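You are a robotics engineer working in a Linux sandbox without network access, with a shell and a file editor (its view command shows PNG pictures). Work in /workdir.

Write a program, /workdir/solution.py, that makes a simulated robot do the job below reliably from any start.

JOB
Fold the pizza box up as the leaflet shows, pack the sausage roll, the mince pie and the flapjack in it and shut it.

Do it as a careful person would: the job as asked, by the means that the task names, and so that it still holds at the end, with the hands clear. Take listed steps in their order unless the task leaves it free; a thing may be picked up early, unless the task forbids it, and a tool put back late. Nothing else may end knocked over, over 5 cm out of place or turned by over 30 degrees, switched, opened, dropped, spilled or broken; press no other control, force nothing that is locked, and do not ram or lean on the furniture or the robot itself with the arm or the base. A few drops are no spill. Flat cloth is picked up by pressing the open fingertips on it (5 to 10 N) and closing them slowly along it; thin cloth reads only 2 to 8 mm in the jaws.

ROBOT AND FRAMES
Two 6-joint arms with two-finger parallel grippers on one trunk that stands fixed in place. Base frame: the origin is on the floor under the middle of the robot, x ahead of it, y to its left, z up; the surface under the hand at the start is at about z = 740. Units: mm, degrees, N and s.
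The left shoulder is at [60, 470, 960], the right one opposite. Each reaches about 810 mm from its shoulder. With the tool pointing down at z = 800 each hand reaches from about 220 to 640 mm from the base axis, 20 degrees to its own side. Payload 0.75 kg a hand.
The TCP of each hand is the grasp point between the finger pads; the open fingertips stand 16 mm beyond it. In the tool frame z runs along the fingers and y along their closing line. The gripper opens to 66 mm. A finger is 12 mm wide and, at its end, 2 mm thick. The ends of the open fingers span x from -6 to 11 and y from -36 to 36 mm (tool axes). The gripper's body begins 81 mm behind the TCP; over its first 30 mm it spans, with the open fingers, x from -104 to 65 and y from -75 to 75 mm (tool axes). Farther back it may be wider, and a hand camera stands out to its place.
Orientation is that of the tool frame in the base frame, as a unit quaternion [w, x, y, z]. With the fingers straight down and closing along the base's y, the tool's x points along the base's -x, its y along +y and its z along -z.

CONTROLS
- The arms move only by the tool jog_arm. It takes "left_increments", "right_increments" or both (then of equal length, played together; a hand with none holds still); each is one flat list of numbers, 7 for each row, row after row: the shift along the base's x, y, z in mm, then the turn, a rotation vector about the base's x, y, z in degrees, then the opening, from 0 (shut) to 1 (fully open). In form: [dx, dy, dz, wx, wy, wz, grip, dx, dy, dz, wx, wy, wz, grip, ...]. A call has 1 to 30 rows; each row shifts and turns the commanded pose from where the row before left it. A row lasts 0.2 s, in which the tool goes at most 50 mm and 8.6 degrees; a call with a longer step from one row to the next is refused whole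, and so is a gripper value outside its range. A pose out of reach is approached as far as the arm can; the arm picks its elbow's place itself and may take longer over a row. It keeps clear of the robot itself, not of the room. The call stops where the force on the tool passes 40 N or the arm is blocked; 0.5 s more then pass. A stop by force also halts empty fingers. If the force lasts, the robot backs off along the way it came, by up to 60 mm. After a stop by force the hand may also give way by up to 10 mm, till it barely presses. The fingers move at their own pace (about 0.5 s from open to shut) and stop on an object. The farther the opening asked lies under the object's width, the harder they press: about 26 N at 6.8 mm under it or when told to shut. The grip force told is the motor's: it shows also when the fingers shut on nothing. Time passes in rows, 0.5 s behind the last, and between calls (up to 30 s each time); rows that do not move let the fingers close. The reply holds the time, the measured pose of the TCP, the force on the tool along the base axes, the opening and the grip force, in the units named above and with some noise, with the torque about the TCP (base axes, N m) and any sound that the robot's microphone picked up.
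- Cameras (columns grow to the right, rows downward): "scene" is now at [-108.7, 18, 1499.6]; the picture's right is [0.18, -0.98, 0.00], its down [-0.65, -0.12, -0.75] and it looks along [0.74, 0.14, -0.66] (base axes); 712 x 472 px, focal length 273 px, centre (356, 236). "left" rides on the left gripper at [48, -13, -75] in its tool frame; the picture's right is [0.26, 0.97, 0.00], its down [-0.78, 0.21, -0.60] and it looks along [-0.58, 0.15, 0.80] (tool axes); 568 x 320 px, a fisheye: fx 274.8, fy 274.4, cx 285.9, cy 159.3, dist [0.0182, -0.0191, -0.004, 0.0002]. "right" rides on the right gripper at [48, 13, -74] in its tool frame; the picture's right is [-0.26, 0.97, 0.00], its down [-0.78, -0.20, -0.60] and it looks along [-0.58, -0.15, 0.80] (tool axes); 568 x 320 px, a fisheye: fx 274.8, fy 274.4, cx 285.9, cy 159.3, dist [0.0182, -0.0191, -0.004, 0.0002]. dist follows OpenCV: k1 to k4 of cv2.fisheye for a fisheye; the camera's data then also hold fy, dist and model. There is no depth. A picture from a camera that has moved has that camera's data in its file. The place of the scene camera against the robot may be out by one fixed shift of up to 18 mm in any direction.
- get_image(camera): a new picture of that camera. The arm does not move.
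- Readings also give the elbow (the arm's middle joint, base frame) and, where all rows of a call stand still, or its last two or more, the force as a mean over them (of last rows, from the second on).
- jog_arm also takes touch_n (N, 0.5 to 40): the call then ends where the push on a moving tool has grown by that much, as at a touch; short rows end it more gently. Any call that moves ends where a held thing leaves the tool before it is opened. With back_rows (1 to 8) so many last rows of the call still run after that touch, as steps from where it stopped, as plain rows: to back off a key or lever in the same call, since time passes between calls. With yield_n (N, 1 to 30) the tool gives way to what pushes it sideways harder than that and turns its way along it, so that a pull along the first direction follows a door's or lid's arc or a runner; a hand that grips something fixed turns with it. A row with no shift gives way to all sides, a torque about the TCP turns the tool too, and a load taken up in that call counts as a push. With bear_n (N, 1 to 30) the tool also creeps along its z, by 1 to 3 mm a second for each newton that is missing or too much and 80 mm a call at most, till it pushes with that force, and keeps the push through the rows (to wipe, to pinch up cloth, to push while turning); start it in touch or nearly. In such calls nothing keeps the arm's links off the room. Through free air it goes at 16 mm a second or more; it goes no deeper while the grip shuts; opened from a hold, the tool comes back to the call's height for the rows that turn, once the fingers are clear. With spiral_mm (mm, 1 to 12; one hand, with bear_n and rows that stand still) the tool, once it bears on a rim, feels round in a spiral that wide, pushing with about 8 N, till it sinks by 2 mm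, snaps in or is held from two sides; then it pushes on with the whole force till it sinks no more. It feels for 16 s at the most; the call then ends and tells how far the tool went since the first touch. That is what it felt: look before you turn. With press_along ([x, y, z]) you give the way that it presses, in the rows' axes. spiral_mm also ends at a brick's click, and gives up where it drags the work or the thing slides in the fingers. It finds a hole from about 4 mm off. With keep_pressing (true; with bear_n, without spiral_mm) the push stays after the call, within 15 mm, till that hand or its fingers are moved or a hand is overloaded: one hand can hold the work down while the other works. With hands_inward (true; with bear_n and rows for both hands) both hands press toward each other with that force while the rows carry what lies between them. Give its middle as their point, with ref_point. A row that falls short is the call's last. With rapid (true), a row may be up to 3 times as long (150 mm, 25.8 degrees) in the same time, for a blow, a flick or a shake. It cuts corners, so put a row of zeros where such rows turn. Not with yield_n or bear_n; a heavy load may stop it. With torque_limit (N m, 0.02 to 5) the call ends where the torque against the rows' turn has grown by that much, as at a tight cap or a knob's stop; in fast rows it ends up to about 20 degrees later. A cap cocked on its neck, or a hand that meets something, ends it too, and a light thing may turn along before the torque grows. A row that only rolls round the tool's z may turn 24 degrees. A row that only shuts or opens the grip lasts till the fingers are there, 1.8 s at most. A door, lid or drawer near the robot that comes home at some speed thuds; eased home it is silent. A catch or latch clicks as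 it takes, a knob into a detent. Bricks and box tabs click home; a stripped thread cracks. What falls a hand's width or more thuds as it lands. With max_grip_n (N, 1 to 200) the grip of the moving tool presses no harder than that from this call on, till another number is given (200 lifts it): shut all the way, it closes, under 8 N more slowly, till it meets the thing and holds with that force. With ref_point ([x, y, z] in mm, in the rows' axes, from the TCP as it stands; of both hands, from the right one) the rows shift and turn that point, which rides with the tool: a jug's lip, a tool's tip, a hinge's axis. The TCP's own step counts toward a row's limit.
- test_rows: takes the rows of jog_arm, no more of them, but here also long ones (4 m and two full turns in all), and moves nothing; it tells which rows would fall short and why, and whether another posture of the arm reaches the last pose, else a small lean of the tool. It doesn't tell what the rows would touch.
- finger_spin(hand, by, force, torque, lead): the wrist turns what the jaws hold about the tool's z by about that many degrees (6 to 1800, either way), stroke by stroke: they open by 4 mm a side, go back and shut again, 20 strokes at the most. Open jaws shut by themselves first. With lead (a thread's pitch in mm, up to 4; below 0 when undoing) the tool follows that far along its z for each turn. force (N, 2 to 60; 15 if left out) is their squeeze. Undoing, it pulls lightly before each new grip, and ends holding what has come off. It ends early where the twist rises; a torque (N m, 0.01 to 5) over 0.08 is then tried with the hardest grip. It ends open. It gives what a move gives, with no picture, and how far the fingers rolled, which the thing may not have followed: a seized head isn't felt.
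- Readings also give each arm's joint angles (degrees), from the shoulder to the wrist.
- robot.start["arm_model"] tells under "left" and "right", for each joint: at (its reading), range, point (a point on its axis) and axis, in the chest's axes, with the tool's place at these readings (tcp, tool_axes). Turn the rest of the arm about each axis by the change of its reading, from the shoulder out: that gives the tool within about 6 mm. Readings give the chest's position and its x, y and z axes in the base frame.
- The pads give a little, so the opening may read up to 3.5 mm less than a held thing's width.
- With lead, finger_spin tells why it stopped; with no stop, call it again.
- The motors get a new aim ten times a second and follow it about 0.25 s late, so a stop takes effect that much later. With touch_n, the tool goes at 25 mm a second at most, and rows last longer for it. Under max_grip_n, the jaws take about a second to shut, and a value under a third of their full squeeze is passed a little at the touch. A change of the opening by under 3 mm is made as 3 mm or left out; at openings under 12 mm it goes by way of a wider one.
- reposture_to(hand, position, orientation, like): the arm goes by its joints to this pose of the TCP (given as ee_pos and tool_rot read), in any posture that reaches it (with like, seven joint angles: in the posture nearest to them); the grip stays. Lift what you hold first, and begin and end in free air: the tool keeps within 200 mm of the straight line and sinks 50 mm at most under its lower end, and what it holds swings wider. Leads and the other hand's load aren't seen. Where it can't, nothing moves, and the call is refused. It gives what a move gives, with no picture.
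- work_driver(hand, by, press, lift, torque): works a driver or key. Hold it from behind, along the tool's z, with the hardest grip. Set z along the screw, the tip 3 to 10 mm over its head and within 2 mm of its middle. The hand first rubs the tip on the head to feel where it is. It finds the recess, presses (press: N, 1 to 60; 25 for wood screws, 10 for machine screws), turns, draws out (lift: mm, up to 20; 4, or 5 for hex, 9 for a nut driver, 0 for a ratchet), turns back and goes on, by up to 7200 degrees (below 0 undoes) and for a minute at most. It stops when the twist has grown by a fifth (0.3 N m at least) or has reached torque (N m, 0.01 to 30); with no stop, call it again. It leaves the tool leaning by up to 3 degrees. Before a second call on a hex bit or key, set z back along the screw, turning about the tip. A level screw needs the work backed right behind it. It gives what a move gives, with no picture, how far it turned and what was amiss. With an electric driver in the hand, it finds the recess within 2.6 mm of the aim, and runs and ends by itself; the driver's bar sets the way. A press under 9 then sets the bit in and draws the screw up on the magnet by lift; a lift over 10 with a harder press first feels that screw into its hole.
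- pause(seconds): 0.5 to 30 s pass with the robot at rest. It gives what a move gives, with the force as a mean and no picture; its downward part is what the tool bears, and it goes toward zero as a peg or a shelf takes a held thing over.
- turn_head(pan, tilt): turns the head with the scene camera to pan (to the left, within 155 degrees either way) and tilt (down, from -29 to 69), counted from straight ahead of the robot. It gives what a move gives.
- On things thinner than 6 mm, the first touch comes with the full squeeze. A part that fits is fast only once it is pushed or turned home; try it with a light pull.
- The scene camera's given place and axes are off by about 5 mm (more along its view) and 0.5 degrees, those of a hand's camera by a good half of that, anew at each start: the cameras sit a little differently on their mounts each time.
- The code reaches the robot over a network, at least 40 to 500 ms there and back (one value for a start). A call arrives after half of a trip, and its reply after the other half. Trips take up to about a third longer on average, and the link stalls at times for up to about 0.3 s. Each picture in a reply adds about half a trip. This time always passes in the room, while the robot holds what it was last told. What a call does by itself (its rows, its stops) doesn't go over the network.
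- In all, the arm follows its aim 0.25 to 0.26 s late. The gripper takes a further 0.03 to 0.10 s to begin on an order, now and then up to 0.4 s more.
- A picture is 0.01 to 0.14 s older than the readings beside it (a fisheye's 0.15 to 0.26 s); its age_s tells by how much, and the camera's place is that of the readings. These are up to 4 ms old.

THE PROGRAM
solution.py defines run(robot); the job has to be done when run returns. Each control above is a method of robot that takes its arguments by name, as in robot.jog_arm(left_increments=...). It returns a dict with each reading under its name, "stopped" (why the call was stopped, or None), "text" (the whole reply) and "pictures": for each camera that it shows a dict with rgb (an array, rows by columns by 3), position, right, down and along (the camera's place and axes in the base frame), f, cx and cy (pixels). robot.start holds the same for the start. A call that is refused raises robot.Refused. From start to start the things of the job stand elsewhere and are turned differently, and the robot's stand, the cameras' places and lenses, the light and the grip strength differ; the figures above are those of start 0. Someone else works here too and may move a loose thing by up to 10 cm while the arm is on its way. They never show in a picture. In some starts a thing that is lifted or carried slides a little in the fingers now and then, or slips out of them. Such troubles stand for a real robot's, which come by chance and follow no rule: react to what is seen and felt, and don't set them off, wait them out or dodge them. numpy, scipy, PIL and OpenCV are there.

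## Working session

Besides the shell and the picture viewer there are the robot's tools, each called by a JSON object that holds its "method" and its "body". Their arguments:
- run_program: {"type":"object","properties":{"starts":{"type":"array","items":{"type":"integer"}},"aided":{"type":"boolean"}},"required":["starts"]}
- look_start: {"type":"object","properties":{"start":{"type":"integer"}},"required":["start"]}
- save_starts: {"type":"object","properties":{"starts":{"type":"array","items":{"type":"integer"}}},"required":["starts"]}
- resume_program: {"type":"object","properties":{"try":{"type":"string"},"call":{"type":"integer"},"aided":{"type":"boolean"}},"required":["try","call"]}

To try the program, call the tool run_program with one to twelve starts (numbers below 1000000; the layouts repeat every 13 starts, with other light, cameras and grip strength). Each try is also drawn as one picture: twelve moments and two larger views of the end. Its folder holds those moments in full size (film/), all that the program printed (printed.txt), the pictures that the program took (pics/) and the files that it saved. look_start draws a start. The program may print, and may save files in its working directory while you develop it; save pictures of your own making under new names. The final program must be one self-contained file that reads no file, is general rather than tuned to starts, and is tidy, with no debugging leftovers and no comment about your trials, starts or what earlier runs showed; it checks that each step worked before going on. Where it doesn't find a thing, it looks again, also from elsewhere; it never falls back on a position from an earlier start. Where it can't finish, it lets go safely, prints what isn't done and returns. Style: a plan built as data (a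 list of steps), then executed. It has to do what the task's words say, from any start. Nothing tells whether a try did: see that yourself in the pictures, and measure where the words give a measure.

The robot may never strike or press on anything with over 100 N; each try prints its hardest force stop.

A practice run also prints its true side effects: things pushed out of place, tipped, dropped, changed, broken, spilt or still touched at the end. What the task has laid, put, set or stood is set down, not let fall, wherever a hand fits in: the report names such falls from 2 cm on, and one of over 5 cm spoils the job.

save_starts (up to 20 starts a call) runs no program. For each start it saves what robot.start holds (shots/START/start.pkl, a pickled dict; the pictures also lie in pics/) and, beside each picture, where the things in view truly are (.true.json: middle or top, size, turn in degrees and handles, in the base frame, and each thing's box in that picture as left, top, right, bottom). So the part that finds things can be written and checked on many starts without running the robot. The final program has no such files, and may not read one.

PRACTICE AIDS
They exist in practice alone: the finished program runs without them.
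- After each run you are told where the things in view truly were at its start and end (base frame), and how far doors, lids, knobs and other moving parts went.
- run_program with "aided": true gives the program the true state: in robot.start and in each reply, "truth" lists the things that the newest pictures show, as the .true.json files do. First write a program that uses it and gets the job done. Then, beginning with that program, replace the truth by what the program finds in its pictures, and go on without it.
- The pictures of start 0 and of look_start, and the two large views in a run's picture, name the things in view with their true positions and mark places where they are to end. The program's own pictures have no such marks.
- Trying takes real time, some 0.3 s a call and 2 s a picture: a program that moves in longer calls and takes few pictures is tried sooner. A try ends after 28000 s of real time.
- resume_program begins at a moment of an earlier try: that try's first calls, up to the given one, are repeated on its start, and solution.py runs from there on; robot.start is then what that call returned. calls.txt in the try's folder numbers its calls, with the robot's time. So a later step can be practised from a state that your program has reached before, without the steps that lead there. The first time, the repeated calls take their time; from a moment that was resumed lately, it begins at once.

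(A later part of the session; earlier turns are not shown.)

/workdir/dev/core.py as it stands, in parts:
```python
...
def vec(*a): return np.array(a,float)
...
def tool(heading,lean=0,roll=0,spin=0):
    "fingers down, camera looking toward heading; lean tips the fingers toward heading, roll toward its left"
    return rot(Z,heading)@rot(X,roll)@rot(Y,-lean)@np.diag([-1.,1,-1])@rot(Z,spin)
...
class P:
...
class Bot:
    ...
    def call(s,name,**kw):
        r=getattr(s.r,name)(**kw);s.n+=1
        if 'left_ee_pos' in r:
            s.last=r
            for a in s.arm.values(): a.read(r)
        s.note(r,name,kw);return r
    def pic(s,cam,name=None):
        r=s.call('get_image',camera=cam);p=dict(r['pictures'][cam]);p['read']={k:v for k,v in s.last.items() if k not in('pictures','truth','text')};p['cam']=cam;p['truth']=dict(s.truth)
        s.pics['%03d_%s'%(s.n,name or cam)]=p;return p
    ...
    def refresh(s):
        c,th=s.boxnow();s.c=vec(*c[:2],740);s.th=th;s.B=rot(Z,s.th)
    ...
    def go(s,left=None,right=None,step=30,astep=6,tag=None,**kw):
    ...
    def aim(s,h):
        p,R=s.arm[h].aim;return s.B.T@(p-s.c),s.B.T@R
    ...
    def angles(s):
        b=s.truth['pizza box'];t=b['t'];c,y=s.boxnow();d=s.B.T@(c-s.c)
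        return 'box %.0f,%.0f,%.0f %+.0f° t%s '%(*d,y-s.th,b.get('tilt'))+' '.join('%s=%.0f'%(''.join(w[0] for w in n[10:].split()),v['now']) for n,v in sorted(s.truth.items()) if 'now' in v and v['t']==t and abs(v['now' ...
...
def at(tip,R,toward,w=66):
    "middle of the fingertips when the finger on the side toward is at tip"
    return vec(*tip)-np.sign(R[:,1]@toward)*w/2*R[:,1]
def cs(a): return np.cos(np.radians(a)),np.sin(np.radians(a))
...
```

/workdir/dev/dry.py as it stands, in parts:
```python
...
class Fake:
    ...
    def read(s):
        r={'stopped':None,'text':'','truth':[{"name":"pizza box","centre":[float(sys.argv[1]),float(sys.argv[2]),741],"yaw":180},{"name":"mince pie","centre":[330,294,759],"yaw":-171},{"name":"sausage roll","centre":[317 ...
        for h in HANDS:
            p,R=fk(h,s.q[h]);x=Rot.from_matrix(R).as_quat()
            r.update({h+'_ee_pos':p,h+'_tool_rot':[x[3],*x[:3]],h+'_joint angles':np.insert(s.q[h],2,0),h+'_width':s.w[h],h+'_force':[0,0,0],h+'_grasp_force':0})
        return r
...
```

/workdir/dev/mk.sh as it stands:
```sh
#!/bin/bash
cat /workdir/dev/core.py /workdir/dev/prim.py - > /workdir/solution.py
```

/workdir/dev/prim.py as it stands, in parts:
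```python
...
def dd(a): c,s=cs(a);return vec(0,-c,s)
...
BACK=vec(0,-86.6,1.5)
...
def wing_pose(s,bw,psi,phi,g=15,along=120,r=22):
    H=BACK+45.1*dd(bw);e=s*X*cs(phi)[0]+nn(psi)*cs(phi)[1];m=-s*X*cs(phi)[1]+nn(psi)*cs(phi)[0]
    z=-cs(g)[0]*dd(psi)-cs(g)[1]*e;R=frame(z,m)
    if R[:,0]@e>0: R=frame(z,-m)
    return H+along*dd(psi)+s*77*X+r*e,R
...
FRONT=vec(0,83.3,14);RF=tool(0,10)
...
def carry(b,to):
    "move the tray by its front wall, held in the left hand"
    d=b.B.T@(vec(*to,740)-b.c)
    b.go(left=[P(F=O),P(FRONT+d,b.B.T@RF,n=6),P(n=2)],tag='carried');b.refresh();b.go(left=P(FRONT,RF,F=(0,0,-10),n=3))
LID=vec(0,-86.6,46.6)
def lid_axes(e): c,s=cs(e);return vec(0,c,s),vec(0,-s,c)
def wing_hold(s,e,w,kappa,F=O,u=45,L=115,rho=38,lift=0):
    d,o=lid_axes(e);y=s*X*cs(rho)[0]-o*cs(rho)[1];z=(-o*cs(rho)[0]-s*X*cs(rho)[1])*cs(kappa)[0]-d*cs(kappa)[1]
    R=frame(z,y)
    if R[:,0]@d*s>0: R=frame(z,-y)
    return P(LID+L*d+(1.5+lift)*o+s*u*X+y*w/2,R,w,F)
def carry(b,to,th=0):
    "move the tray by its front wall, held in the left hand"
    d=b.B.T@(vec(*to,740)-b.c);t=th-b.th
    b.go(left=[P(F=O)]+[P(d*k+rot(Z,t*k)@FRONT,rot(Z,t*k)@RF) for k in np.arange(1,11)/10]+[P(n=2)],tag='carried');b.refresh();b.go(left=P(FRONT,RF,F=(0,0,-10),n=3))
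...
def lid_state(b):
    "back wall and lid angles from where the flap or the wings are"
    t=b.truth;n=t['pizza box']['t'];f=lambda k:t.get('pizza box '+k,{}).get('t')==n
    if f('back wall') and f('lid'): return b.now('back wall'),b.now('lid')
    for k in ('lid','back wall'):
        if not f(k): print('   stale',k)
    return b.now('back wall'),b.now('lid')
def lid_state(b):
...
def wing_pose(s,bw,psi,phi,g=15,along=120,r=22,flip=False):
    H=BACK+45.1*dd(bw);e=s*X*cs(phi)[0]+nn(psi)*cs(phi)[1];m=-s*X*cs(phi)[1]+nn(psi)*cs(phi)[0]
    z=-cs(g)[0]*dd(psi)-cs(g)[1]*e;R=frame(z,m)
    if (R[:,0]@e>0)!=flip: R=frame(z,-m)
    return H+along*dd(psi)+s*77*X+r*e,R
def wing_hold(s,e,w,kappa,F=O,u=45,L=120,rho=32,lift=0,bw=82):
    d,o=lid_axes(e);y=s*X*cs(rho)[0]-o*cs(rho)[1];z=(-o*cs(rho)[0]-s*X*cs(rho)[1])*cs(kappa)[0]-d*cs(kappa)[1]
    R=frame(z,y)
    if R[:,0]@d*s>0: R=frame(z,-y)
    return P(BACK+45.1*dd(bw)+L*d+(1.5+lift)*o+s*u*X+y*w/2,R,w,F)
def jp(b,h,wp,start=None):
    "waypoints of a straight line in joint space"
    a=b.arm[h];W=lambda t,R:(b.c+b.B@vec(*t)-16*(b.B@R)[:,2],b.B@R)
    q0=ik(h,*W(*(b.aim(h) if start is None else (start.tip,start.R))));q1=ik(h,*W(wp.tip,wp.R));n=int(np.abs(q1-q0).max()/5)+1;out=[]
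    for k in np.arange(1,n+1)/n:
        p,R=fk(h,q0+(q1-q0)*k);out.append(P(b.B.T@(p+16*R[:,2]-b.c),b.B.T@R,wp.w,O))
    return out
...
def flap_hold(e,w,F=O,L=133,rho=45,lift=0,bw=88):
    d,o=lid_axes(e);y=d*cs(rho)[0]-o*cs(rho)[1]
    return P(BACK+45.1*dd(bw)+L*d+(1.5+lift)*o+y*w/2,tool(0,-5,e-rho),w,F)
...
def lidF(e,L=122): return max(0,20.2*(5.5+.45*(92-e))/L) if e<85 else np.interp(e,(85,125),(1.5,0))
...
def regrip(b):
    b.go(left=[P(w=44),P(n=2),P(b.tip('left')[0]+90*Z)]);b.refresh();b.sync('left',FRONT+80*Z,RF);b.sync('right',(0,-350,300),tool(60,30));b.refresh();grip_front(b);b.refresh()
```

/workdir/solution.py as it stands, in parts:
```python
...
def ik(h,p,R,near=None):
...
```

```bash
cd /workdir; cat runs/048*/printed.txt | sed 's/np.float64//g' | cut -c1-140 | head -14
```

```text
#4 front l [ 1.2 83.2 13.6] e [ 1.2 -0.1 -0.4] F [ 1 -2 14] w 8.4 32.9 box -1,5,1 +0° t0 bw=40 lf=56
#5 carried l [-1.  58.7 13.8] e [ 1.   1.4 -0.2] F [-5  9  2] w 8.4 32.6 box -3,-20,2 -1° t0 bw=39 lf=56
[343. -23. 740.]
#8 behind r [  79.  -230.8  110.9] e [ 1.   0.  -0.1] F [-4 -1  3] w 65.7 0.1 box -1,1,1 -1° t0 llw=56 l=12 lf=56
#9 64 r [ 71.  -22.  141.9] e [-2.   0.  -3.7] F [-10  -9   2] w 66.0 0.3 box -1,2,1 -1° t0 bw=91 llw=56 l=26 lf=56
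((91.7289111806045), (118.12891118060449))
#11 let go l [-28.5 133.  163.4] e [ 1.5 -0.3 -0.6] F [ 5 -8 -2] w 40.2 0.0 box -2,8,1 +1° t0 bw=90 llw=56 l=24 lf=46 rlw=57
#12 beside l [-73.2 -23.2 146.6] e [-0.2 -1.2  1. ] F [  5 -17   0] w 66.0 0.1 box -43,19,1 +41° t0 bw=74 llw=56 l=19 lf=57 rlw=57
#13 squeeze l [-39.2 -12.5 142.9] e [21.   9.7 -1.9] F [-6 15 -1] w 35.7 0.2 box -48,32,1 +49° t0 bw=75 llw=56 l=17 lf=48 rlw=57
#13 squeeze r [ 49.  -17.  141.6] e [-11.2   5.2  -3.1] F [15 10 -2] w 36.0 0.0 box -48,32,1 +49° t0 bw=75 llw=56 l=17 lf=48 rlw=57
((103.20318501327448), (120.50318501327448))
#16 42 l [-43.8  11.9 120.9] e [16.5  7.   1.3] F [ 3 -9 -2] w 35.7 0.0 box -48,39,1 +53° t0 bw=80 llw=56 l=19 lf=66 rlw=57
#16 42 r [ 48.3   9.5 114.3] e [-11.9   4.6  -5.3] F [ -8 -10   3] w 36.0 0.1 box -48,39,1 +53° t0 bw=80 llw=56 l=19 lf=66 rlw=57
((109.30216156034459), (128.2021615603446))
```

```bash
cd /workdir; cat >> dev/prim.py <<'E'
def close_lid(b):
    push=lambda e,f,g=0:-lid_axes(e)[1]*f-lid_axes(e)[0]*g
    bw0,psi=lid_state(b);e0=180-psi;BW=lambda e:np.interp(e,(72,e0),(90,bw0));E1=108
    def H(e,w=66,F=O,lift=0,L=118): return wing_hold(1,e,w,e-np.interp(e,(70,150),(40,68)),F,rho=np.interp(e,(E1,130),(32,15)),lift=lift,bw=BW(e),L=L)
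    def N(e,phi,F=O,back=0,r=24):
        d,o=lid_axes(e);c,s=cs(phi);n=-X*s+o*c
        R=tool(np.interp(e,(30,E1),(-10,-18)),50)
        return P(BACK+45.1*dd(BW(e))+118*d-77*X+r*(-X*c-o*s)+(3+back)*n,R,0,F)
    s=H(e0,lift=35);t=P(s.tip+110*dd(psi),s.R,66);n=N(E1,57,back=35)
    b.go(left=[P(F=O),P(w=40),P(n=2),P(FRONT+90*Z)]);b.refresh()
    b.go(right=jp(b,'right',t)+[s,P(n=2)],left=jp(b,'left',P(n.tip+vec(-20,30,40),n.R,0)),tag='behind')
    b.go(right=[H(e,66,push(e,.5)) for e in np.linspace(e0,E1,5)],left=[P(n=4),n,P(n=2),N(E1,57,back=3,)],tag='up');print(lid_state(b))
    def run(seq,tag):
        l=[];r=[]
        for e,k in seq:
            phi=57+45*k;G=np.interp(e,(30,70,95,E1),(0,2.5,2.5,1))*k
            l.append(N(e,phi,push(e,lidF(e)*.3,G)+7*k*(X*cs(phi)[1]-lid_axes(e)[1]*cs(phi)[0])))
            r.append(H(e,66-30*k,push(e,lidF(e)*.7,G)-7*k*X))
        b.go(left=l,right=r,tag=tag)
    run([(E1,k) for k in np.linspace(0,1,9)]+[(E1,1)]*2,'squeeze');b.pic('scene');print(lid_state(b))
    run([(e,1) for e in range(E1-4,70,-4)],'72');print(lid_state(b))
    run([(e,1) for e in range(68,46,-4)],'48');print(lid_state(b))
    run([(e,1) for e in range(44,22,-3)],'23')
    K=np.linspace(1,0,6)
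    b.go(left=[N(23,57+45*k,7*k*X) for k in K]+[N(23,57,back=30)],right=[H(23,66-30*k,push(23,lidF(23))-7*k*X) for k in K],tag='open');b.pic('scene');print(lid_state(b))
    print('MARK',b.n)
    t=flap_hold(23,66,lift=60);b.go(left=[P(b.aim('left')[0]+vec(0,30,70))]);b.go(left=jp(b,'left',t)+[P(n=2),flap_hold(23,66),flap_hold(22,66,push(22,3))],tag='front')
    R=tool(0,10,35);t=P((0,-125,110),R,0,O)
    b.go(right=[H(23,66,lift=50),P(H(23,66,lift=50).tip+vec(0,-70,20))],left=flap_hold(22,66,push(22,5.5)),tag='swap');b.go(right=jp(b,'right',t)+[P((0,-115,35)),P(n=2),P((0,-91,35),n=3)],tag='back')
    K=np.linspace(0,1,8)[1:]
    b.go(left=[flap_hold(21,66-35*k,push(21,5.5,7*k)) for k in K]+[P(n=2)],right=[P(F=(0,5*k,0)) for k in K],tag='flap')
    b.go(left=[flap_hold(e,31,push(e,7,7)) for e in (18,15,12,9,8,8)],tag='in');b.pic('scene')
    b.go(left=[flap_hold(8,31,push(8,8,7*(1-k)),rho=45-45*k) for k in K],right=[P(F=(0,5*(1-k),0)) for k in K],tag='level')
    b.go(left=[flap_hold(e,31,push(e,f),rho=0) for e,f in ((5,10),(2,12),(0,15),(0,18),(0,18))],tag='home')
    b.go(left=[P(F=O,n=2),flap_hold(0,31,rho=0,lift=120)],right=P((0,-150,90)),tag='free')
    for _ in range(2): b.call('pause',seconds=5);print(b.angles(),lid_state(b))
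E
dev/mk.sh <<'E'
def exp(b):
    regrip(b);carry(b,(345,-32));b.refresh();print(b.c);close_lid(b)
E
python3 dev/dry.py 349 -8 50
```

```text
front l; carried l; [345. -32. 740.]
behind l; behind r; up l; up r; (50.0, 53.0)
squeeze l; squeeze r; (50.0, 53.0)
72 l; 72 r; (50.0, 53.0)
48 l; 48 r; (50.0, 53.0)
   !! 3 left q[ 81.  34. 100. -62.  51. 117.] deck 8 table 101 | left q[ 81.  35. 101. -64.  50. 120.] deck -4 table 89
23 l; 23 r;    !! 3 left q[ 81.  35. 100. -64.  50. 120.] deck -3 table 90 | left q[ 83.  33. 101. -63.  51. 120.] deck 9 table 102
open l; open r; (50.0, 53.0)
MARK 16
front l; swap l; swap r; back r; flap l; flap r; in l; level l; level r; home l; free l; free r; box 0,0,1 +0° tNone  (50.0, 53.0)
box 0,0,1 +0° tNone  (50.0, 53.0)
```

```bash
cd /workdir; sed -i "s/R=tool(np.interp(e,(30,E1),(-10,-18)),50)/R=tool(-18,np.interp(e,(30,80),(36,50)))/" dev/prim.py
dev/mk.sh <<'E'
def exp(b):
    regrip(b);carry(b,(345,-32));b.refresh();print(b.c);close_lid(b)
E
python3 dev/dry.py 349 -8 50 | grep '!!'
```

```text
(no output)
```

{"method": "resume_program", "body": {"try": "047_start4", "call": 193, "aided": true}}

```text
start 4: the program ran to its end; ended at 841 s after 37 calls; force stops 0; side effects: none; picture: runs/049_start4/film.png
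truly, at the start (base frame, mm): pizza box middle [397.0, -62.0, 742.0], turned 180.0 degrees; sausage roll middle [317.0, 378.0, 759.0], turned -167.0 degrees; pizza box inside top [397.0, -63.0, 743.0], turned 180.0 degrees; mince pie middle [330.0, 294.0, 759.0], turned -171.0 degrees; flapjack middle [343.0, 210.0, 757.0], turned -176.0 degrees; pizza box right front ear middle [294.0, 51.0, 742.0], turned to 0.0 degrees (shut 90.0, open 0.0); pizza box right side middle [293.0, -61.0, 742.0], turned to -0.0 degrees (shut 90.0, open 0.0); pizza box front wall middle [398.0, 48.0, 742.0], turned to -0.0 degrees (shut 90.0, open 0.0); pizza box wall top middle [398.0, 74.0, 742.0], turned to 0.0 degrees (shut 90.0, open 0.0); pizza box inner wall middle [398.0, 99.0, 742.0], turned to 0.0 degrees (shut 90.0, open 0.0); slate board middle [330.0, 294.0, 744.0], turned -171.0 degrees; pizza box right back ear middle [293.0, -170.0, 742.0], turned to -0.0 degrees (shut 90.0, open 0.0); pizza box back wall middle [397.0, -171.0, 742.0], turned to -0.0 degrees (shut 90.0, open 0.0); pizza box left front ear middle [502.0, 49.0, 742.0], turned to 0.0 degrees (shut 90.0, open 0.0); pizza box left side middle [501.0, -62.0, 742.0], turned to -0.0 degrees (shut 90.0, open 0.0); pizza box left back ear middle [501.0, -171.0, 742.0], turned to -0.0 degrees (shut 90.0, open 0.0)
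truly, at the end (base frame, mm): pizza box middle [389.0, -24.0, 741.0], turned -171.0 degrees; sausage roll middle [415.0, -41.0, 754.0], turned 102.0 degrees; pizza box inside top [389.0, -25.0, 743.0], turned -171.0 degrees; mince pie middle [372.0, 16.0, 754.0], turned 103.0 degrees; flapjack middle [357.0, -53.0, 752.0], turned 100.0 degrees; pizza box right lid wing middle [311.0, -131.0, 858.0], turned to 6.2 degrees (shut 90.0, open 0.0); pizza box lid middle [404.0, -119.0, 856.0], turned to 52.4 degrees (shut 90.0, open 0.0); pizza box right back ear middle [345.0, -110.0, 765.0], turned to 101.0 degrees (shut 90.0, open 0.0); pizza box back wall middle [405.0, -123.0, 759.0], turned to 50.7 degrees (shut 90.0, open 0.0); pizza box lid flap middle [399.0, -88.0, 947.0], turned to 34.3 degrees (shut 90.0, open 0.0); pizza box wall top middle [376.0, 59.0, 787.0], turned to 81.2 degrees (shut 90.0, open 0.0); pizza box left back ear middle [458.0, -95.0, 764.0], turned to 92.9 degrees (shut 90.0, open 0.0); pizza box right front ear middle [323.0, 50.0, 765.0], turned to 89.9 degrees (shut 90.0, open 0.0); pizza box inner wall middle [376.0, 55.0, 765.0], turned to 97.8 degrees (shut 90.0, open 0.0); pizza box front wall middle [375.0, 62.0, 764.0], turned to 89.4 degrees (shut 90.0, open 0.0); pizza box right side middle [308.0, -36.0, 764.0], turned to 88.6 degrees (shut 90.0, open 0.0)
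truly, parts that move: pizza box right front ear turns from 90 (shut) to 0 (open) degrees: 0 at the start, 0 to 90 on the way, 89.9 at the end; pizza box right side turns from 90 (shut) to 0 (open) degrees: -0 at the start, -0 to 88.8 on the way, 88.6 at the end; pizza box front wall turns from 90 (shut) to 0 (open) degrees: -0 at the start, -0 to 89.7 on the way, 89.4 at the end; pizza box wall top turns from 90 (shut) to 0 (open) degrees: 0 at the start, 0 to 81.7 on the way, 81.2 at the end; pizza box inner wall turns from 90 (shut) to 0 (open) degrees: 0 at the start, 0 to 99.1 on the way, 97.8 at the end; pizza box right back ear turns from 90 (shut) to 0 (open) degrees: -0 at the start, -0 to 101 on the way, 101 at the end; pizza box back wall turns from 90 (shut) to 0 (open) degrees: -0 at the start, -0 to 91.4 on the way, 50.7 at the end; pizza box left front ear turns from 90 (shut) to 0 (open) degrees: 0 at the start, 0 to 0 on the way, 0 at the end
.5 121.4] e [17.9  6.2  3.2] F [  1 -11  -3] w 0.0 23.3 box 28,24,1 +5° t0 bw=91 llw=54 l=46 lf=56 rlw=54
#17 48 r [ 41.2   7.9 129.7] e [-19.1   9.6   0.8] F [ -9 -10   6] w 35.7 0.1 box 28,24,1 +5° t0 bw=91 llw=54 l=46 lf=56 rlw=54
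(np.float64(100.32850032519752), np.float64(146.22850032519753))
#19 23 l [-60.1  36.   75.3] e [14.8  4.6  4.7] F [-1 -2  4] w 0.0 23.6 box 29,25,1 +5° t0 bw=91 llw=4 l=77 lf=56
#19 23 r [38.8 36.4 82.6] e [-21.5  11.2  -2.7] F [3 1 6] w 36.0 0.1 box 29,25,1 +5° t0 bw=91 llw=4 l=77 lf=56
#20 open l [-120.7   22.3   90.9] e [-3.  -0.5  0.2] F [ 0 -1 -6] w 0.0 23.5 box 40,29,1 +4° t0 bw=91 llw=-9 l=84 lf=46
#20 open r [66.5 33.  77.1] e [-6.5  4.8 -0.9] F [-13 -10   8] w 65.4 0.0 box 40,29,1 +4° t0 bw=91 llw=-9 l=84 lf=46
(np.float64(101.10893276619665), np.float64(185.60893276619663))
MARK 22
#24 front l [ 1.8 66.6 88.2] e [1.8 1.7 3.3] F [ 5 -5  0] w 66.0 0.1 box 40,29,1 +4° t0 bw=91 llw=-9 l=85 lf=44 rlw=-9
#25 swap l [ 2.1 68.2 87.3] e [2.1 3.2 2.4] F [ 4 -4  1] w 66.0 0.0 box 40,29,1 +3° t0 bw=90 llw=2 l=79 lf=46 rlw=2
#25 swap r [ 75.5 -62.  144.4] e [ 2.5 -0.7  0.4] F [11  7 -3] w 66.0 0.0 box 40,29,1 +3° t0 bw=90 llw=2 l=79 lf=46 rlw=2
#27 back r [  0.1 -91.3  35.4] e [ 0.1 -0.3  0.4] F [-4 -4  4] w 0.0 25.7 box 40,29,1 +3° t0 bw=90 llw=2 l=79 lf=46 rlw=2
#28 flap l [-3.7 52.6 82. ] e [-3.7  3.  -7.3] F [-4  9  4] w 30.9 1.7 box 43,2,1 +9° t0 bw=89 llw=4 l=78 lf=56 rlw=4
#28 flap r [ -3.5 -85.4  36.5] e [-3.5  5.6  1.5] F [-2 -5  4] w 0.0 25.6 box 43,2,1 +9° t0 bw=89 llw=4 l=78 lf=56 rlw=4
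#29 in l [-1.7 53.3 62. ] e [-1.7 -2.4  4.7] F [-1  7 16] w 30.3 0.1 box 45,-0,1 +9° t0 bw=88 l=88 lf=34 rlw=-10
#31 level l [-3.7 61.  61.8] e [-3.7  2.4 -6.9] F [-7 10  2] w 30.6 0.4 box 45,-0,1 +9° t0 bw=88 l=85 lf=51 rlw=-6
#31 level r [  0.  -88.4  36.1] e [0.  2.6 1.1] F [ 0 -2  2] w 0.0 25.9 box 45,-0,1 +9° t0 bw=88 l=85 lf=51 rlw=-6
#32 home l [-2.6 60.4 48.1] e [-2.6  0.1  0.1] F [ 5 -8  8] w 30.3 0.1 box 45,-0,1 +9° t0 bw=88 l=90 lf=11 rlw=-14
#33 free l [  0.3  59.9 170.1] e [ 0.3 -0.4  2.1] F [ 0 -2 -5] w 30.6 0.0 box 45,-0,1 +9° t0 bw=51 llw=6 l=53 lf=34 rlw=6
#33 free r [   1.4 -149.    90.1] e [1.4 1.  0.1] F [ 5  4 -5] w 0.0 26.0 box 45,-0,1 +9° t0 bw=51 llw=6 l=53 lf=34 rlw=6
box 45,-0,1 +9° t0 bw=51 llw=6 l=52 lf=34 rlw=6 (np.float64(52.119467069425156), np.float64(104.51946706942516))
box 45,-0,1 +9° t0 bw=51 llw=6 l=52 lf=34 rlw=6 (np.float64(52.119467069425156), np.float64(104.51946706942516))
```

```bash
cd /workdir; cat runs/049*/printed.txt | sed 's/np.float64//g' | cut -c1-140 | head -18
```

```text
#4 front l [ 1.5 83.3 14.4] e [1.5 0.  0.4] F [ 0 -1 16] w 8.4 32.9 box 0,5,1 +0° t0 bw=40 lf=56
#5 carried l [-2.  58.  14.5] e [0.9 0.6 0.5] F [-4  9  2] w 8.4 33.2 box -3,-21,1 -1° t0 bw=39 lf=56
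[344. -24. 740.]
#9 behind l [-144.4 -113.3  194.3] e [-2.5  0.2  0.2] F [ 0 13  1] w 0.0 23.5 box 0,0,1 -0° t0 bw=39 llw=56 l=12 lf=56 rlw=57
#9 behind r [  76.8 -215.6  104.4] e [-0.  -0.4 -1.6] F [-6 -3  4] w 65.7 0.0 box 0,0,1 -0° t0 bw=39 llw=56 l=12 lf=56 rlw=57
#10 up l [ -93.4 -126.8  160.6] e [1.7 0.1 1.2] F [ 1 -9 -3] w 0.0 23.6 box 0,0,1 -0° t0 bw=59 llw=56 l=15 lf=56 rlw=57
#10 up r [  71.8 -128.7  158.6] e [-1.1 -1.  -0.6] F [-7 -3  1] w 66.0 0.0 box 0,0,1 -0° t0 bw=59 llw=56 l=15 lf=56 rlw=57
((59.20889527156477), (74.30889527156477))
#12 squeeze l [ -46.4 -110.4  168.3] e [28.5  9.7  6.7] F [ 0  2 -3] w 0.0 23.9 box 25,16,1 +4° t0 bw=65 llw=56 l=17 lf=56 rlw=60
#12 squeeze r [  49.6 -128.5  154.4] e [-10.7   6.8  -2.3] F [ 9  4 -3] w 36.0 0.2 box 25,16,1 +4° t0 bw=65 llw=56 l=17 lf=56 rlw=60
((73.08595654398815), (90.28595654398815))
#15 72 l [-55.9 -20.  151.6] e [19.   7.2  0.3] F [  1 -12  -3] w 0.0 24.0 box 27,18,1 +4° t0 bw=91 llw=56 l=24 lf=56
#15 72 r [ 42.  -33.9 152. ] e [-18.3   8.5  -4.3] F [-9 -7  0] w 36.0 0.1 box 27,18,1 +4° t0 bw=91 llw=56 l=24 lf=56
((98.54619607900933), (122.84619607900933))
#17 48 l [-57.   16.5 121.4] e [17.9  6.2  3.2] F [  1 -11  -3] w 0.0 23.3 box 28,24,1 +5° t0 bw=91 llw=54 l=46 lf=56 rlw=54
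#17 48 r [ 41.2   7.9 129.7] e [-19.1   9.6   0.8] F [ -9 -10   6] w 35.7 0.1 box 28,24,1 +5° t0 bw=91 llw=54 l=46 lf=56 rlw=54
((100.32850032519752), (146.22850032519753))
#19 23 l [-60.1  36.   75.3] e [14.8  4.6  4.7] F [-1 -2  4] w 0.0 23.6 box 29,25,1 +5° t0 bw=91 llw=4 l=77 lf=56
```

```bash
cd /workdir; cat >> dev/prim.py <<'E'
def close_wings(b):
    push=lambda e,f,g=0:-lid_axes(e)[1]*f-lid_axes(e)[0]*g
    bw0,psi=lid_state(b);e0=180-psi;BW=lambda e:np.interp(e,(72,e0),(90,bw0));E1=108;L=118
    def spot(s,e,phi,back=0,depth=24):
        d,o=lid_axes(e);c,sn=cs(phi);n=s*X*sn+o*c
        return BACK+45.1*dd(BW(e))+L*d+s*X*(77+depth*c/sn)-depth*o+(1.5+back)*n,n
    def H(e,phi,F=O,back=0,lift=0,rho=24):
        k=e-np.interp(e,(70,150),(40,68));R=wing_hold(1,e,66,k,rho=rho).R;p,n=spot(1,e,phi,back)
        return P(at(p+lift*lid_axes(e)[1],R,X),R,66,F)
    def N(e,phi,F=O,back=0): return P(spot(-1,e,phi,back+2)[0],tool(-18,np.interp(e,(30,80),(36,50))),0,F)
    s=H(e0,57,back=8,lift=35);t=P(s.tip+110*dd(psi),s.R,66);n=N(E1,57,back=35)
    b.go(left=[P(F=O),P(w=40),P(n=2),P(FRONT+90*Z)]);b.refresh()
    b.go(right=jp(b,'right',t)+[s,P(n=2)],left=jp(b,'left',P(n.tip+vec(-20,30,40),n.R,0)))
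    b.go(right=[H(e,57,push(e,.5),back=4) for e in np.linspace(e0,E1,5)],left=[P(n=4),n,P(n=2),N(E1,57,back=4)],tag='up')
    def run(E,tag):
        l=[];r=[]
        for e in E:
            phi=np.interp(e,(54,62,75,90,104),(102,92,80,68,57));f=.23*(phi-57);G=np.interp(e,(30,60,90,104),(0,1.5,.5,0))
            l.append(N(e,phi,push(e,lidF(e)*.35,G)+f*cs(phi)[1]*X))
            r.append(H(e,phi,push(e,lidF(e)*.65,G)-f*cs(phi)[1]*X))
        b.go(left=l,right=r,tag=tag)
    for a,z in ((104,90),(88,76),(74,62),(60,54),(52,40),(38,24)):
        run(np.arange(a,z-1,-2),str(z))
        if z in(76,54): b.pic('scene')
    K=np.linspace(1,0,6)
    b.go(left=[N(24,57+45*k,10*k*X) for k in K]+[N(24,57,back=30)],right=[H(24,102,push(24,lidF(24))-10*k*X,back=8*(1-k)) for k in K],tag='open');b.pic('scene')
    print('MARK',b.n)
    return H(24,102,back=8,lift=50)
def close_flap(b,up):
    push=lambda e,f,g=0:-lid_axes(e)[1]*f-lid_axes(e)[0]*g
    b.refresh();t=flap_hold(23,66,lift=60);b.go(left=[P(b.aim('left')[0]+vec(0,30,70))]);b.go(left=jp(b,'left',t)+[P(n=2),flap_hold(23,66),flap_hold(22,66,push(22,3))],tag='front')
    R=tool(0,10,35);t=P((0,-125,110),R,0,O)
    b.go(right=[up,P(up.tip+vec(0,-70,20))],left=flap_hold(22,66,push(22,5.5)),tag='swap');b.go(right=jp(b,'right',t)+[P((0,-115,35)),P(n=2),P((0,-91,35),n=3)],tag='back')
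    K=np.linspace(0,1,8)[1:]
    b.go(left=[flap_hold(21,66-35*k,push(21,5.5,7*k)) for k in K]+[P(n=2)],right=[P(F=(0,5*k,0)) for k in K],tag='flap')
    b.go(left=[flap_hold(e,31,push(e,7,7)) for e in (18,15,12,9,8,8)],tag='in');b.pic('scene')
    b.go(left=[flap_hold(8,31,push(8,8,7*(1-k)),rho=45-45*k) for k in K],right=[P(F=(0,5*(1-k),0)) for k in K],tag='level')
    b.go(left=[flap_hold(e,31,push(e,f),rho=0) for e,f in ((5,10),(2,12),(0,15),(0,18),(0,18))],tag='home')
    b.go(left=[P(F=O,n=2),flap_hold(0,31,rho=0,lift=120)],right=P((0,-150,90)),tag='free')
    for _ in range(2): b.call('pause',seconds=5);print(b.angles(),lid_state(b))
E
dev/mk.sh <<'E'
def exp(b):
    regrip(b);carry(b,(345,-32));b.refresh();print(b.c);close_flap(b,close_wings(b))
E
python3 dev/dry.py 349 -8 50 | grep '!!'
```

```text
(no output)
```

{"method": "resume_program", "body": {"try": "047_start4", "call": 193, "aided": true}}

```text
start 4: the program ran to its end; ended at 848 s after 35 calls; force stops 0; side effects: bake box flap is still touched; picture: runs/050_start4/film.png
truly, at the start (base frame, mm): pizza box middle [397.0, -62.0, 742.0], turned 180.0 degrees; sausage roll middle [317.0, 378.0, 759.0], turned -167.0 degrees; pizza box inside top [397.0, -63.0, 743.0], turned 180.0 degrees; mince pie middle [330.0, 294.0, 759.0], turned -171.0 degrees; flapjack middle [343.0, 210.0, 757.0], turned -176.0 degrees; pizza box right front ear middle [294.0, 51.0, 742.0], turned to 0.0 degrees (shut 90.0, open 0.0); pizza box right side middle [293.0, -61.0, 742.0], turned to -0.0 degrees (shut 90.0, open 0.0); pizza box front wall middle [398.0, 48.0, 742.0], turned to -0.0 degrees (shut 90.0, open 0.0); pizza box wall top middle [398.0, 74.0, 742.0], turned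 to 0.0 degrees (shut 90.0, open 0.0); pizza box inner wall middle [398.0, 99.0, 742.0], turned to 0.0 degrees (shut 90.0, open 0.0); slate board middle [330.0, 294.0, 744.0], turned -171.0 degrees; pizza box right back ear middle [293.0, -170.0, 742.0], turned to -0.0 degrees (shut 90.0, open 0.0); pizza box back wall middle [397.0, -171.0, 742.0], turned to -0.0 degrees (shut 90.0, open 0.0); pizza box left front ear middle [502.0, 49.0, 742.0], turned to 0.0 degrees (shut 90.0, open 0.0); pizza box left side middle [501.0, -62.0, 742.0], turned to -0.0 degrees (shut 90.0, open 0.0); pizza box left back ear middle [501.0, -171.0, 742.0], turned to -0.0 degrees (shut 90.0, open 0.0)
truly, at the end (base frame, mm): pizza box middle [407.0, 64.0, 741.0], turned 98.0 degrees; sausage roll middle [376.0, 34.0, 754.0], turned 8.0 degrees; mince pie middle [432.0, 120.0, 754.0], turned -3.0 degrees; flapjack middle [371.0, 96.0, 752.0], turned 9.0 degrees; pizza box lid flap middle [419.0, 65.0, 916.0], turned to 43.5 degrees (shut 90.0, open 0.0); pizza box lid middle [353.0, 56.0, 848.0], turned to 59.1 degrees (shut 90.0, open 0.0); pizza box right lid wing middle [343.0, 149.0, 849.0], turned to 7.7 degrees (shut 90.0, open 0.0); pizza box left lid wing middle [380.0, -20.0, 840.0], turned to 82.6 degrees (shut 90.0, open 0.0); pizza box left back ear middle [332.0, -5.0, 764.0], turned to 88.1 degrees (shut 90.0, open 0.0); pizza box wall top middle [489.0, 76.0, 787.0], turned to 81.1 degrees (shut 90.0, open 0.0); pizza box right side middle [395.0, 145.0, 764.0], turned to 88.6 degrees (shut 90.0, open 0.0); pizza box left side middle [418.0, -18.0, 764.0], turned to 88.7 degrees (shut 90.0, open 0.0); pizza box inner wall middle [486.0, 75.0, 765.0], turned to 97.9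 degrees (shut 90.0, open 0.0); pizza box back wall middle [313.0, 50.0, 763.0], turned to 67.9 degrees (shut 90.0, open 0.0); pizza box front wall middle [493.0, 76.0, 764.0], turned to 89.4 degrees (shut 90.0, open 0.0); pizza box right front ear middle [481.0, 129.0, 765.0], turned to 89.9 degrees (shut 90.0, open 0.0)
truly, parts that move: pizza box right front ear turns from 90 (shut) to 0 (open) degrees: 0 at the start, 0 to 89.9 on the way, 89.9 at the end; pizza box right side turns from 90 (shut) to 0 (open) degrees: -0 at the start, -0 to 88.8 on the way, 88.6 at the end; pizza box front wall turns from 90 (shut) to 0 (open) degrees: -0 at the start, -0 to 89.7 on the way, 89.4 at the end; pizza box wall top turns from 90 (shut) to 0 (open) degrees: 0 at the start, 0 to 81.7 on the way, 81.1 at the end; pizza box inner wall turns from 90 (shut) to 0 (open) degrees: 0 at the start, 0 to 99.1 on the way, 97.9 at the end; pizza box right back ear turns from 90 (shut) to 0 (open) degrees: -0 at the start, -0 to 100.9 on the way, 100.8 at the end; pizza box back wall turns from 90 (shut) to 0 (open) degrees: -0 at the start, -0 to 91 on the way, 67.9 at the end; pizza box left front ear turns from 90 (shut) to 0 (open) degrees: 0 at the start, 0 to 0 on the way, 0 at the end
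 box 8,25,1 -19° t0 bw=91 llw=130 l=46 lf=56 rlw=55
#18 24 l [-67.1  30.8  77.5] e [ 8.2 -0.4  5.5] F [-8 -3  9] w 0.0 23.5 box 22,40,2 -32° t0 bw=91 llw=134 l=50 lf=56 rlw=46
#18 24 r [31.6 30.9 86.9] e [-11.7   5.3   2.2] F [10  0  9] w 66.0 0.8 box 22,40,2 -32° t0 bw=91 llw=134 l=50 lf=56 rlw=46
#19 open l [-121.2   22.8   87.7] e [-0.5 -0.8 -1.6] F [ 0 -1 -6] w 0.0 23.8 box 26,43,1 -33° t0 bw=91 llw=134 l=52 lf=56 rlw=42
#19 open r [36.6 34.2 83.7] e [-14.5   7.9   0.6] F [-11  -9   9] w 66.0 0.2 box 26,43,1 -33° t0 bw=91 llw=134 l=52 lf=56 rlw=42
MARK 20
#22 front l [ 3.9 56.4 99.9] e [ 3.9 -8.6 15. ] F [ 3 -2 20] w 64.5 0.0 box 13,42,11 -50° t6 bw=91 llw=127 l=69 lf=56 rlw=14
#23 swap l [ 1.2 71.1 80.5] e [ 1.2  6.1 -4.4] F [ 1 -1  4] w 65.7 0.2 box 9,52,1 -50° t0 bw=91 llw=87 l=77 lf=56 rlw=4
#23 swap r [ 51.1 -63.6 149.6] e [0.1 0.4 0.7] F [ 3  9 -4] w 65.7 0.1 box 9,52,1 -50° t0 bw=91 llw=87 l=77 lf=56 rlw=4
  JOINT LIMIT right [ 65.4  20.7 123.1 -84.7   9.9 177.3]
  #25 right hand out of reach, approached as far as the arm can: row 16 (row 16: joint 6 at its end (1 is at the shoulder); short by 27.0 mm and 6.0 degrees)
#25 back r [   1.2 -118.2   58.4] e [0. 0. 0.] F [ 0 -6  4] w 0.0 25.4 box 9,52,1 -50° t0 bw=91 llw=87 l=78 lf=56 rlw=3
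#26 flap l [-6.4 35.7 83.9] e [ -6.4 -13.9  -5.4] F [ 7 -1 -3] w 31.2 0.1 box 8,51,1 -50° t0 bw=88 llw=86 l=69 lf=56 rlw=18
#26 flap r [   1.1 -114.8   60.8] e [-0.2  3.4  2.4] F [ 1 -6  2] w 0.0 25.6 box 8,51,1 -50° t0 bw=88 llw=86 l=69 lf=56 rlw=18
#27 in l [-5.3 39.5 57.3] e [ -5.3 -16.2   0.1] F [-5  2 12] w 30.3 0.1 box 8,51,1 -50° t0 bw=89 llw=87 l=88 lf=29 rlw=-11
#29 level l [-3.  60.2 60.2] e [-3.   1.5 -8.5] F [-13   3   2] w 31.2 0.1 box 9,56,1 -50° t0 bw=89 llw=87 l=80 lf=44 rlw=2
#29 level r [   2.2 -113.8   61.3] e [0.9 4.4 2.9] F [ 0 -1  1] w 0.0 25.0 box 9,56,1 -50° t0 bw=89 llw=87 l=80 lf=44 rlw=2
#30 home l [-0.5 61.  46.9] e [-0.5  0.7 -1.2] F [10 -3 10] w 31.2 0.4 box 9,56,1 -50° t0 bw=89 llw=87 l=88 lf=22 rlw=-12
#31 free l [  0.7  60.5 168.9] e [0.7 0.2 0.8] F [ 2  0 -5] w 31.2 0.1 box 9,56,1 -50° t0 bw=70 llw=83 l=59 lf=42 rlw=8
#31 free r [   2.5 -148.2   86.6] e [ 2.5  1.8 -3.4] F [ 0  6 -2] w 0.0 26.0 box 9,56,1 -50° t0 bw=70 llw=83 l=59 lf=42 rlw=8
box 9,56,1 -50° t0 bw=69 llw=83 l=59 lf=43 rlw=8 (np.float64(97.70391618150896), np.float64(156.80391618150895))
box 9,56,1 -50° t0 bw=68 llw=83 l=59 lf=44 rlw=8 (np.float64(97.4248291919296), np.float64(156.5248291919296))
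```

```bash
cd /workdir; cat runs/050*/printed.txt | sed 's/np.float64//g' | cut -c1-140 | head -18
```

```text
#4 front l [ 1.2 83.2 14.1] e [ 1.2 -0.1  0.1] F [ 0 -1 16] w 8.4 32.9 box -1,5,1 +0° t0 bw=40 lf=56
#5 carried l [-0.2 58.9 14.4] e [1.7 1.6 0.4] F [-5  9  2] w 8.4 32.6 box -2,-20,2 -0° t0 bw=40 lf=56
[345. -22. 740.]
#10 up l [ -96.9 -124.1  161.9] e [ 2.  -0.1  1.5] F [  1 -20  -2] w 0.0 23.7 box 0,0,1 +0° t0 bw=58 llw=56 l=15 lf=56 rlw=57
#10 up r [  66.  -137.2  156.2] e [-1.1 -1.5 -0.4] F [-7 -3  1] w 66.0 0.0 box 0,0,1 +0° t0 bw=58 llw=56 l=15 lf=56 rlw=57
#11 90 l [-90.1 -74.4 163. ] e [-0.2 -0.3 -0.4] F [ -2 -13  -1] w 0.0 24.1 box -1,0,1 -0° t0 bw=74 llw=67 l=19 lf=56 rlw=67
#11 90 r [ 56.6 -87.4 163.3] e [-1.3 -0.6 -0.1] F [-7 -4  0] w 66.0 0.8 box -1,0,1 -0° t0 bw=74 llw=67 l=19 lf=56 rlw=67
#12 76 l [-82.7 -36.6 154. ] e [ 2.3  1.  -1.4] F [ -3 -13  -2] w 0.0 23.9 box 3,16,1 -10° t0 bw=84 llw=80 l=22 lf=56 rlw=57
#12 76 r [ 48.6 -49.2 158. ] e [-4.3  1.2 -0.6] F [-5 -5  0] w 66.0 1.0 box 3,16,1 -10° t0 bw=84 llw=80 l=22 lf=56 rlw=57
#14 62 l [-78.6  -9.4 140.4] e [1.1 0.5 0.9] F [ -6 -11   1] w 0.0 23.3 box 2,17,1 -11° t0 bw=91 llw=110 l=29 lf=56 rlw=57
#14 62 r [ 41.6 -19.2 145.4] e [-5.9  2.7 -0.4] F [-2 -6  1] w 66.0 0.7 box 2,17,1 -11° t0 bw=91 llw=110 l=29 lf=56 rlw=57
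#15 54 l [-74.9   3.2 128.9] e [0.4 0.4 1.3] F [ -7 -10   0] w 0.0 23.8 box 3,15,1 -12° t0 bw=91 llw=122 l=38 lf=56 rlw=57
#15 54 r [ 39.7  -8.  134.1] e [-3.5  0.4 -1.6] F [ 0 -7  3] w 66.0 0.3 box 3,15,1 -12° t0 bw=91 llw=122 l=38 lf=56 rlw=57
#17 40 l [-70.6  19.6 107.5] e [ 4.7 -0.1  4. ] F [-7 -3  6] w 0.0 23.5 box 8,25,1 -19° t0 bw=91 llw=130 l=46 lf=56 rlw=55
#17 40 r [ 33.2  14.3 109.8] e [-10.    3.6  -4.3] F [-1 -7  2] w 66.0 0.7 box 8,25,1 -19° t0 bw=91 llw=130 l=46 lf=56 rlw=55
#18 24 l [-67.1  30.8  77.5] e [ 8.2 -0.4  5.5] F [-8 -3  9] w 0.0 23.5 box 22,40,2 -32° t0 bw=91 llw=134 l=50 lf=56 rlw=46
#18 24 r [31.6 30.9 86.9] e [-11.7   5.3   2.2] F [10  0  9] w 66.0 0.8 box 22,40,2 -32° t0 bw=91 llw=134 l=50 lf=56 rlw=46
#19 open l [-121.2   22.8   87.7] e [-0.5 -0.8 -1.6] F [ 0 -1 -6] w 0.0 23.8 box 26,43,1 -33° t0 bw=91 llw=134 l=52 lf=56 rlw=42
```

```bash
cd /workdir; cat >> dev/prim.py <<'E'
def close_wings(b):
    push=lambda e,f,g=0:-lid_axes(e)[1]*f-lid_axes(e)[0]*g
    bw0,psi=lid_state(b);e0=180-psi;BW=lambda e:np.interp(e,(72,e0),(90,bw0));E1=100;L=118
    def spot(s,e,phi,back=0,depth=24):
        d,o=lid_axes(e);c,sn=cs(phi);n=s*X*sn+o*c
        return BACK+45.1*dd(BW(e))+L*d+s*X*(77+depth*c/sn)-depth*o+(1.5+back)*n,n
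    def H(e,phi,F=O,back=0,lift=0,rho=24):
        k=e-np.interp(e,(70,150),(40,68));R=wing_hold(1,e,66,k,rho=rho).R;p,n=spot(1,e,phi,back)
        return P(at(p+lift*lid_axes(e)[1],R,X),R,66,F)
    def N(e,phi,w,F=O,back=0):
        p,R=wing_pose(-1,BW(e),180-e,phi,38,122,18);return P(p-back*R[:,2],R,w,F)
    s=H(e0,57,back=8,lift=35);t=P(s.tip+110*dd(psi),s.R,66)
    b.go(left=[P(F=O),P(w=40),P(n=2),P(FRONT+90*Z)]);b.refresh()
    b.go(right=jp(b,'right',t)+[s,P(n=2)],left=jp(b,'left',N(E1,57,44,back=110)))
    b.go(right=[H(e,57,push(e,.7),back=4) for e in np.linspace(e0,E1,6)]+[P(n=2)],left=[P(n=6),N(E1,57,44,back=50),P(n=2),N(E1,57,44,back=0),P(n=2)])
    b.go(left=[P(w=0),P(n=2)],tag='grip')
    def run(E,tag):
        l=[];r=[]
        for e in E:
            phi=np.interp(e,(56,E1),(100,57));f=.12*(phi-57);G=np.interp(e,(30,60,85,E1),(0,2.5,2.5,0))
            l.append(N(e,phi,0,push(e,lidF(e)*.3,G)+f*X))
            r.append(H(e,phi,push(e,lidF(e)*.7)-f*X))
        b.go(left=l,right=r,tag=tag)
    for a,z in ((98,78),(76,56),(54,44),(42,32)):
        run(np.arange(a,z-1,-2),str(z))
        if z in(56,): b.pic('scene')
    b.go(left=[P(w=8,F=O,n=3),P(n=2),N(32,95,8,back=60)],right=[H(32,100,push(32,lidF(32)),back=8),P(n=3)],tag='open');b.pic('scene')
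    b.go(right=[H(e,100,push(e,lidF(e)),back=8) for e in (29,26,23,20,20)],tag='20')
    print('MARK',b.n)
    return lambda e,f=0:H(e,100,push(e,lidF(e)+f),back=10,lift=-2)
def close_flap(b,H):
    b.refresh();R=tool(-90,50)
    def T(e,phi,f=0,back=0,depth=19):
        d,o=lid_axes(e);c,s=cs(phi);n=d*s+o*c
        return P(LID+(162.3+depth*c/s)*d-depth*o+(4+back)*n,R,0,-f*d)
    b.go(left=jp(b,'left',T(20,57,back=50))+[P(n=2),T(20,57,back=4)],tag='front')
    b.go(left=[T(20,a,.14*(a-57)) for a in np.linspace(57,108,9)]+[P(n=2)],tag='flap')
    b.go(left=[T(e,108,7) for e in (18,16,14,12,10,9,9)],right=[H(e) for e in (18,16,14,12,10,9,9)],tag='in');b.pic('scene');b.pic('left')
    b.go(left=[T(9,90,0),P(T(9,90,back=15).tip+40*Z),P((0,58,95),tool(-90,30),30),P(n=2)],tag='out')
    b.go(left=[P((0,58,58),n=3),P((0,58,48),F=(0,0,-8),n=4)],right=[P(n=3),P(H(9).tip+60*Z,F=O,n=4)],tag='press')
    b.go(left=[P(F=(0,0,-20),n=4),P(n=3)],tag='home')
    b.go(left=[P(F=O,n=4),P((0,70,150))],right=P((0,-150,150)),tag='free')
    for _ in range(2): b.call('pause',seconds=5);print(b.angles(),lid_state(b))
E
dev/mk.sh <<'E'
def exp(b):
    regrip(b);carry(b,(362,-36));b.refresh();print(b.c);close_flap(b,close_wings(b))
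E
python3 dev/dry.py 349 -8 50 
```

```text
front l; carried l; [362. -36. 740.]
grip l;   JOINT LIMIT left [  69.    27.8   81.5   -0.1   28.6 -175.4]
  JOINT LIMIT left [  67.8   26.2   85.4    4.5   24.4 -181.3]
   !! 2 left q[  69.   28.   82.   -0.   29. -175.] deck 108 table 201 | left q[ 68.  26.  85.   4.  24. 179.] deck 102 table 195
78 l; 78 r; 56 l; 56 r; 44 l; 44 r;    !! 3 left q[ 44.  45. 115. 134.  75.   6.] deck 58 table 7 | left q[ 44.  49. 113. 135.  80.   4.] deck 59 table -7
32 l; 32 r;    !! 8 left q[ 45.  49. 114. 135.  80.   4.] deck 55 table -7 | left q[ 40.  46. 124. 132.  87.   1.] deck 39 table -7
open l; open r; 20 r; MARK 19
   !! 4 left q[ 39.  46. 124. 130.  86.  -1.] deck 41 table -4 | left q[ 39.  44. 123. 127.  83.  -9.] deck 45 table 6
front l; flap l; in l; in r; out l; press l; press r; home l; free l; free r; box 0,0,1 +0° tNone  (50.0, 53.0)
box 0,0,1 +0° tNone  (50.0, 53.0)
```

```bash
cd /workdir; sed -i "s/phi,38,122,18)/phi,38,122,18,True)/" dev/prim.py
dev/mk.sh <<'E'
def exp(b):
    regrip(b);carry(b,(362,-36));b.refresh();print(b.c);close_flap(b,close_wings(b))
E
python3 dev/dry.py 349 -8 50; python3 - <<'E'
exec(open('/workdir/solution.py').read())
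for g in (25,38):
  for e,phi in ((100,57),(90,67),(80,77),(70,86),(56,100),(44,100),(32,100)):
    bw=np.interp(e,(72,127),(90,40));p,R=wing_pose(-1,bw,180-e,phi,g,122,18,True);print(g,e,ik('left',vec(360,-28,740)+p-16*R[:,2],R))
E
```

```text
front l; carried l; [362. -36. 740.]
grip l; 78 l; 78 r; 56 l; 56 r; 44 l; 44 r;   JOINT LIMIT left [  44.1   46.6  114.3  134.8   77.5 -175.3]
  JOINT LIMIT left [  43.9   48.5  113.5  135.3   80.3 -176.5]
   !! 4 left q[  44.   43.  115.  134.   72. -173.] deck 58 table 52 | left q[  44.   49.  113.  135.   80. -176.] deck 59 table 31
32 l; 32 r;   JOINT LIMIT left [  44.6   48.5  113.5  135.    80.4 -176.5]
  JOINT LIMIT left [  45.2   48.5  113.5  134.8   80.5 -176.5]
  JOINT LIMIT left [  45.8   48.5  113.6  134.6   80.6 -176.5]
  JOINT LIMIT left [  45.8   48.5  113.6  134.6   80.6 -176.5]
  JOINT LIMIT left [  45.8   48.5  113.6  134.6   80.6 -176.5]
  JOINT LIMIT left [  43.9   46.5  117.5  133.6   83.  -177.3]
  JOINT LIMIT left [  41.8   46.3  120.9  132.8   85.2 -178.1]
  JOINT LIMIT left [  39.6   46.3  124.   131.6   87.3 -178.9]
   !! 8 left q[  45.   49.  114.  135.   80. -176.] deck 55 table 31 | left q[  40.   46.  124.  132.   87. -179.] deck 39 table 32
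open l; open r; 20 r; MARK 18
   !! 1 left q[  39.   44.  123.  128.   83. -174.] deck 41 table 39 | left q[  39.   44.  123.  128.   83. -174.] deck 41 table 39
front l; flap l; in l; in r; out l; press l; press r; home l; free l; free r; box 0,0,1 +0° tNone  (50.0, 53.0)
box 0,0,1 +0° tNone  (50.0, 53.0)
25 100 None
25 90 [70.  38.6 62.  -1.6 54.5  3.7]
25 80 [ 65.2  28.7  83.6  15.2  34.8 -21.2]
25 70 [ 60.   24.4  98.1  51.4  24.7 -67. ]
25 56 [  52.7   26.5  108.4   98.    35.4 -131.5]
25 44 [  49.3   32.1  115.4  119.8   50.5 -157.9]
25 32 [  46.9   42.   116.7  128.5   68.7 -171.9]
38 100 [ 75.1  44.1  54.  -16.1  55.7  22.3]
38 90 [70.3 31.4 79.7 -4.  31.   6. ]
38 80 [ 64.4  25.4  96.3  43.9  15.8 -49.8]
38 70 [  58.2   24.6  106.9  102.9   24.8 -118.9]
38 56 [  50.1   31.5  111.4  115.8   49.7 -150.9]
38 44 [  47.4   39.7  114.4  125.9   67.3 -166.4]
38 32 [  46.    51.1  111.9  129.9   84.6 -175.4]
```

```bash
cd /workdir; sed -i "s/phi,38,122,18,True)/phi,32,122,20,True)/; s/E1=100;L=118/E1=94;L=118/; s/for a,z in ((98,78),(76,56),(54,44),(42,32)):/for a,z in ((92,78),(76,56),(54,44),(42,34)):/; s/N(32,95,8,back=60)\],right=\[H(32,100,push(32,lidF(32)),back=8)/N(34,95,8,back=60)],right=[H(34,100,push(34,lidF(34)),back=8)/" dev/prim.py
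dev/mk.sh <<'E'
def exp(b):
    regrip(b);carry(b,(360,-32));b.refresh();print(b.c);close_flap(b,close_wings(b))
E
python3 dev/dry.py 349 -8 50
```

```text
front l; carried l; [360. -32. 740.]
grip l; 78 l; 78 r; 56 l; 56 r; 44 l; 44 r;    !! 2 left q[  44.   40.  118.  133.   68. -173.] deck 54 table 53 | left q[  44.   42.  118.  134.   71. -174.] deck 54 table 46
34 l; 34 r;   JOINT LIMIT left [  43.9   39.8  121.9  132.3   73.5 -175. ]
  JOINT LIMIT left [  41.7   38.9  125.5  131.5   75.5 -175.5]
  JOINT LIMIT left [  39.4   38.1  128.9  130.4   77.4 -176. ]
   !! 8 left q[  45.   42.  118.  134.   71. -174.] deck 50 table 46 | left q[  39.   38.  129.  130.   77. -176.] deck 34 table 54
open l; open r; 20 r; MARK 18
front l; flap l; in l; in r; out l; press l; press r; home l; free l; free r; box 0,0,1 +0° tNone  (50.0, 53.0)
box 0,0,1 +0° tNone  (50.0, 53.0)
```

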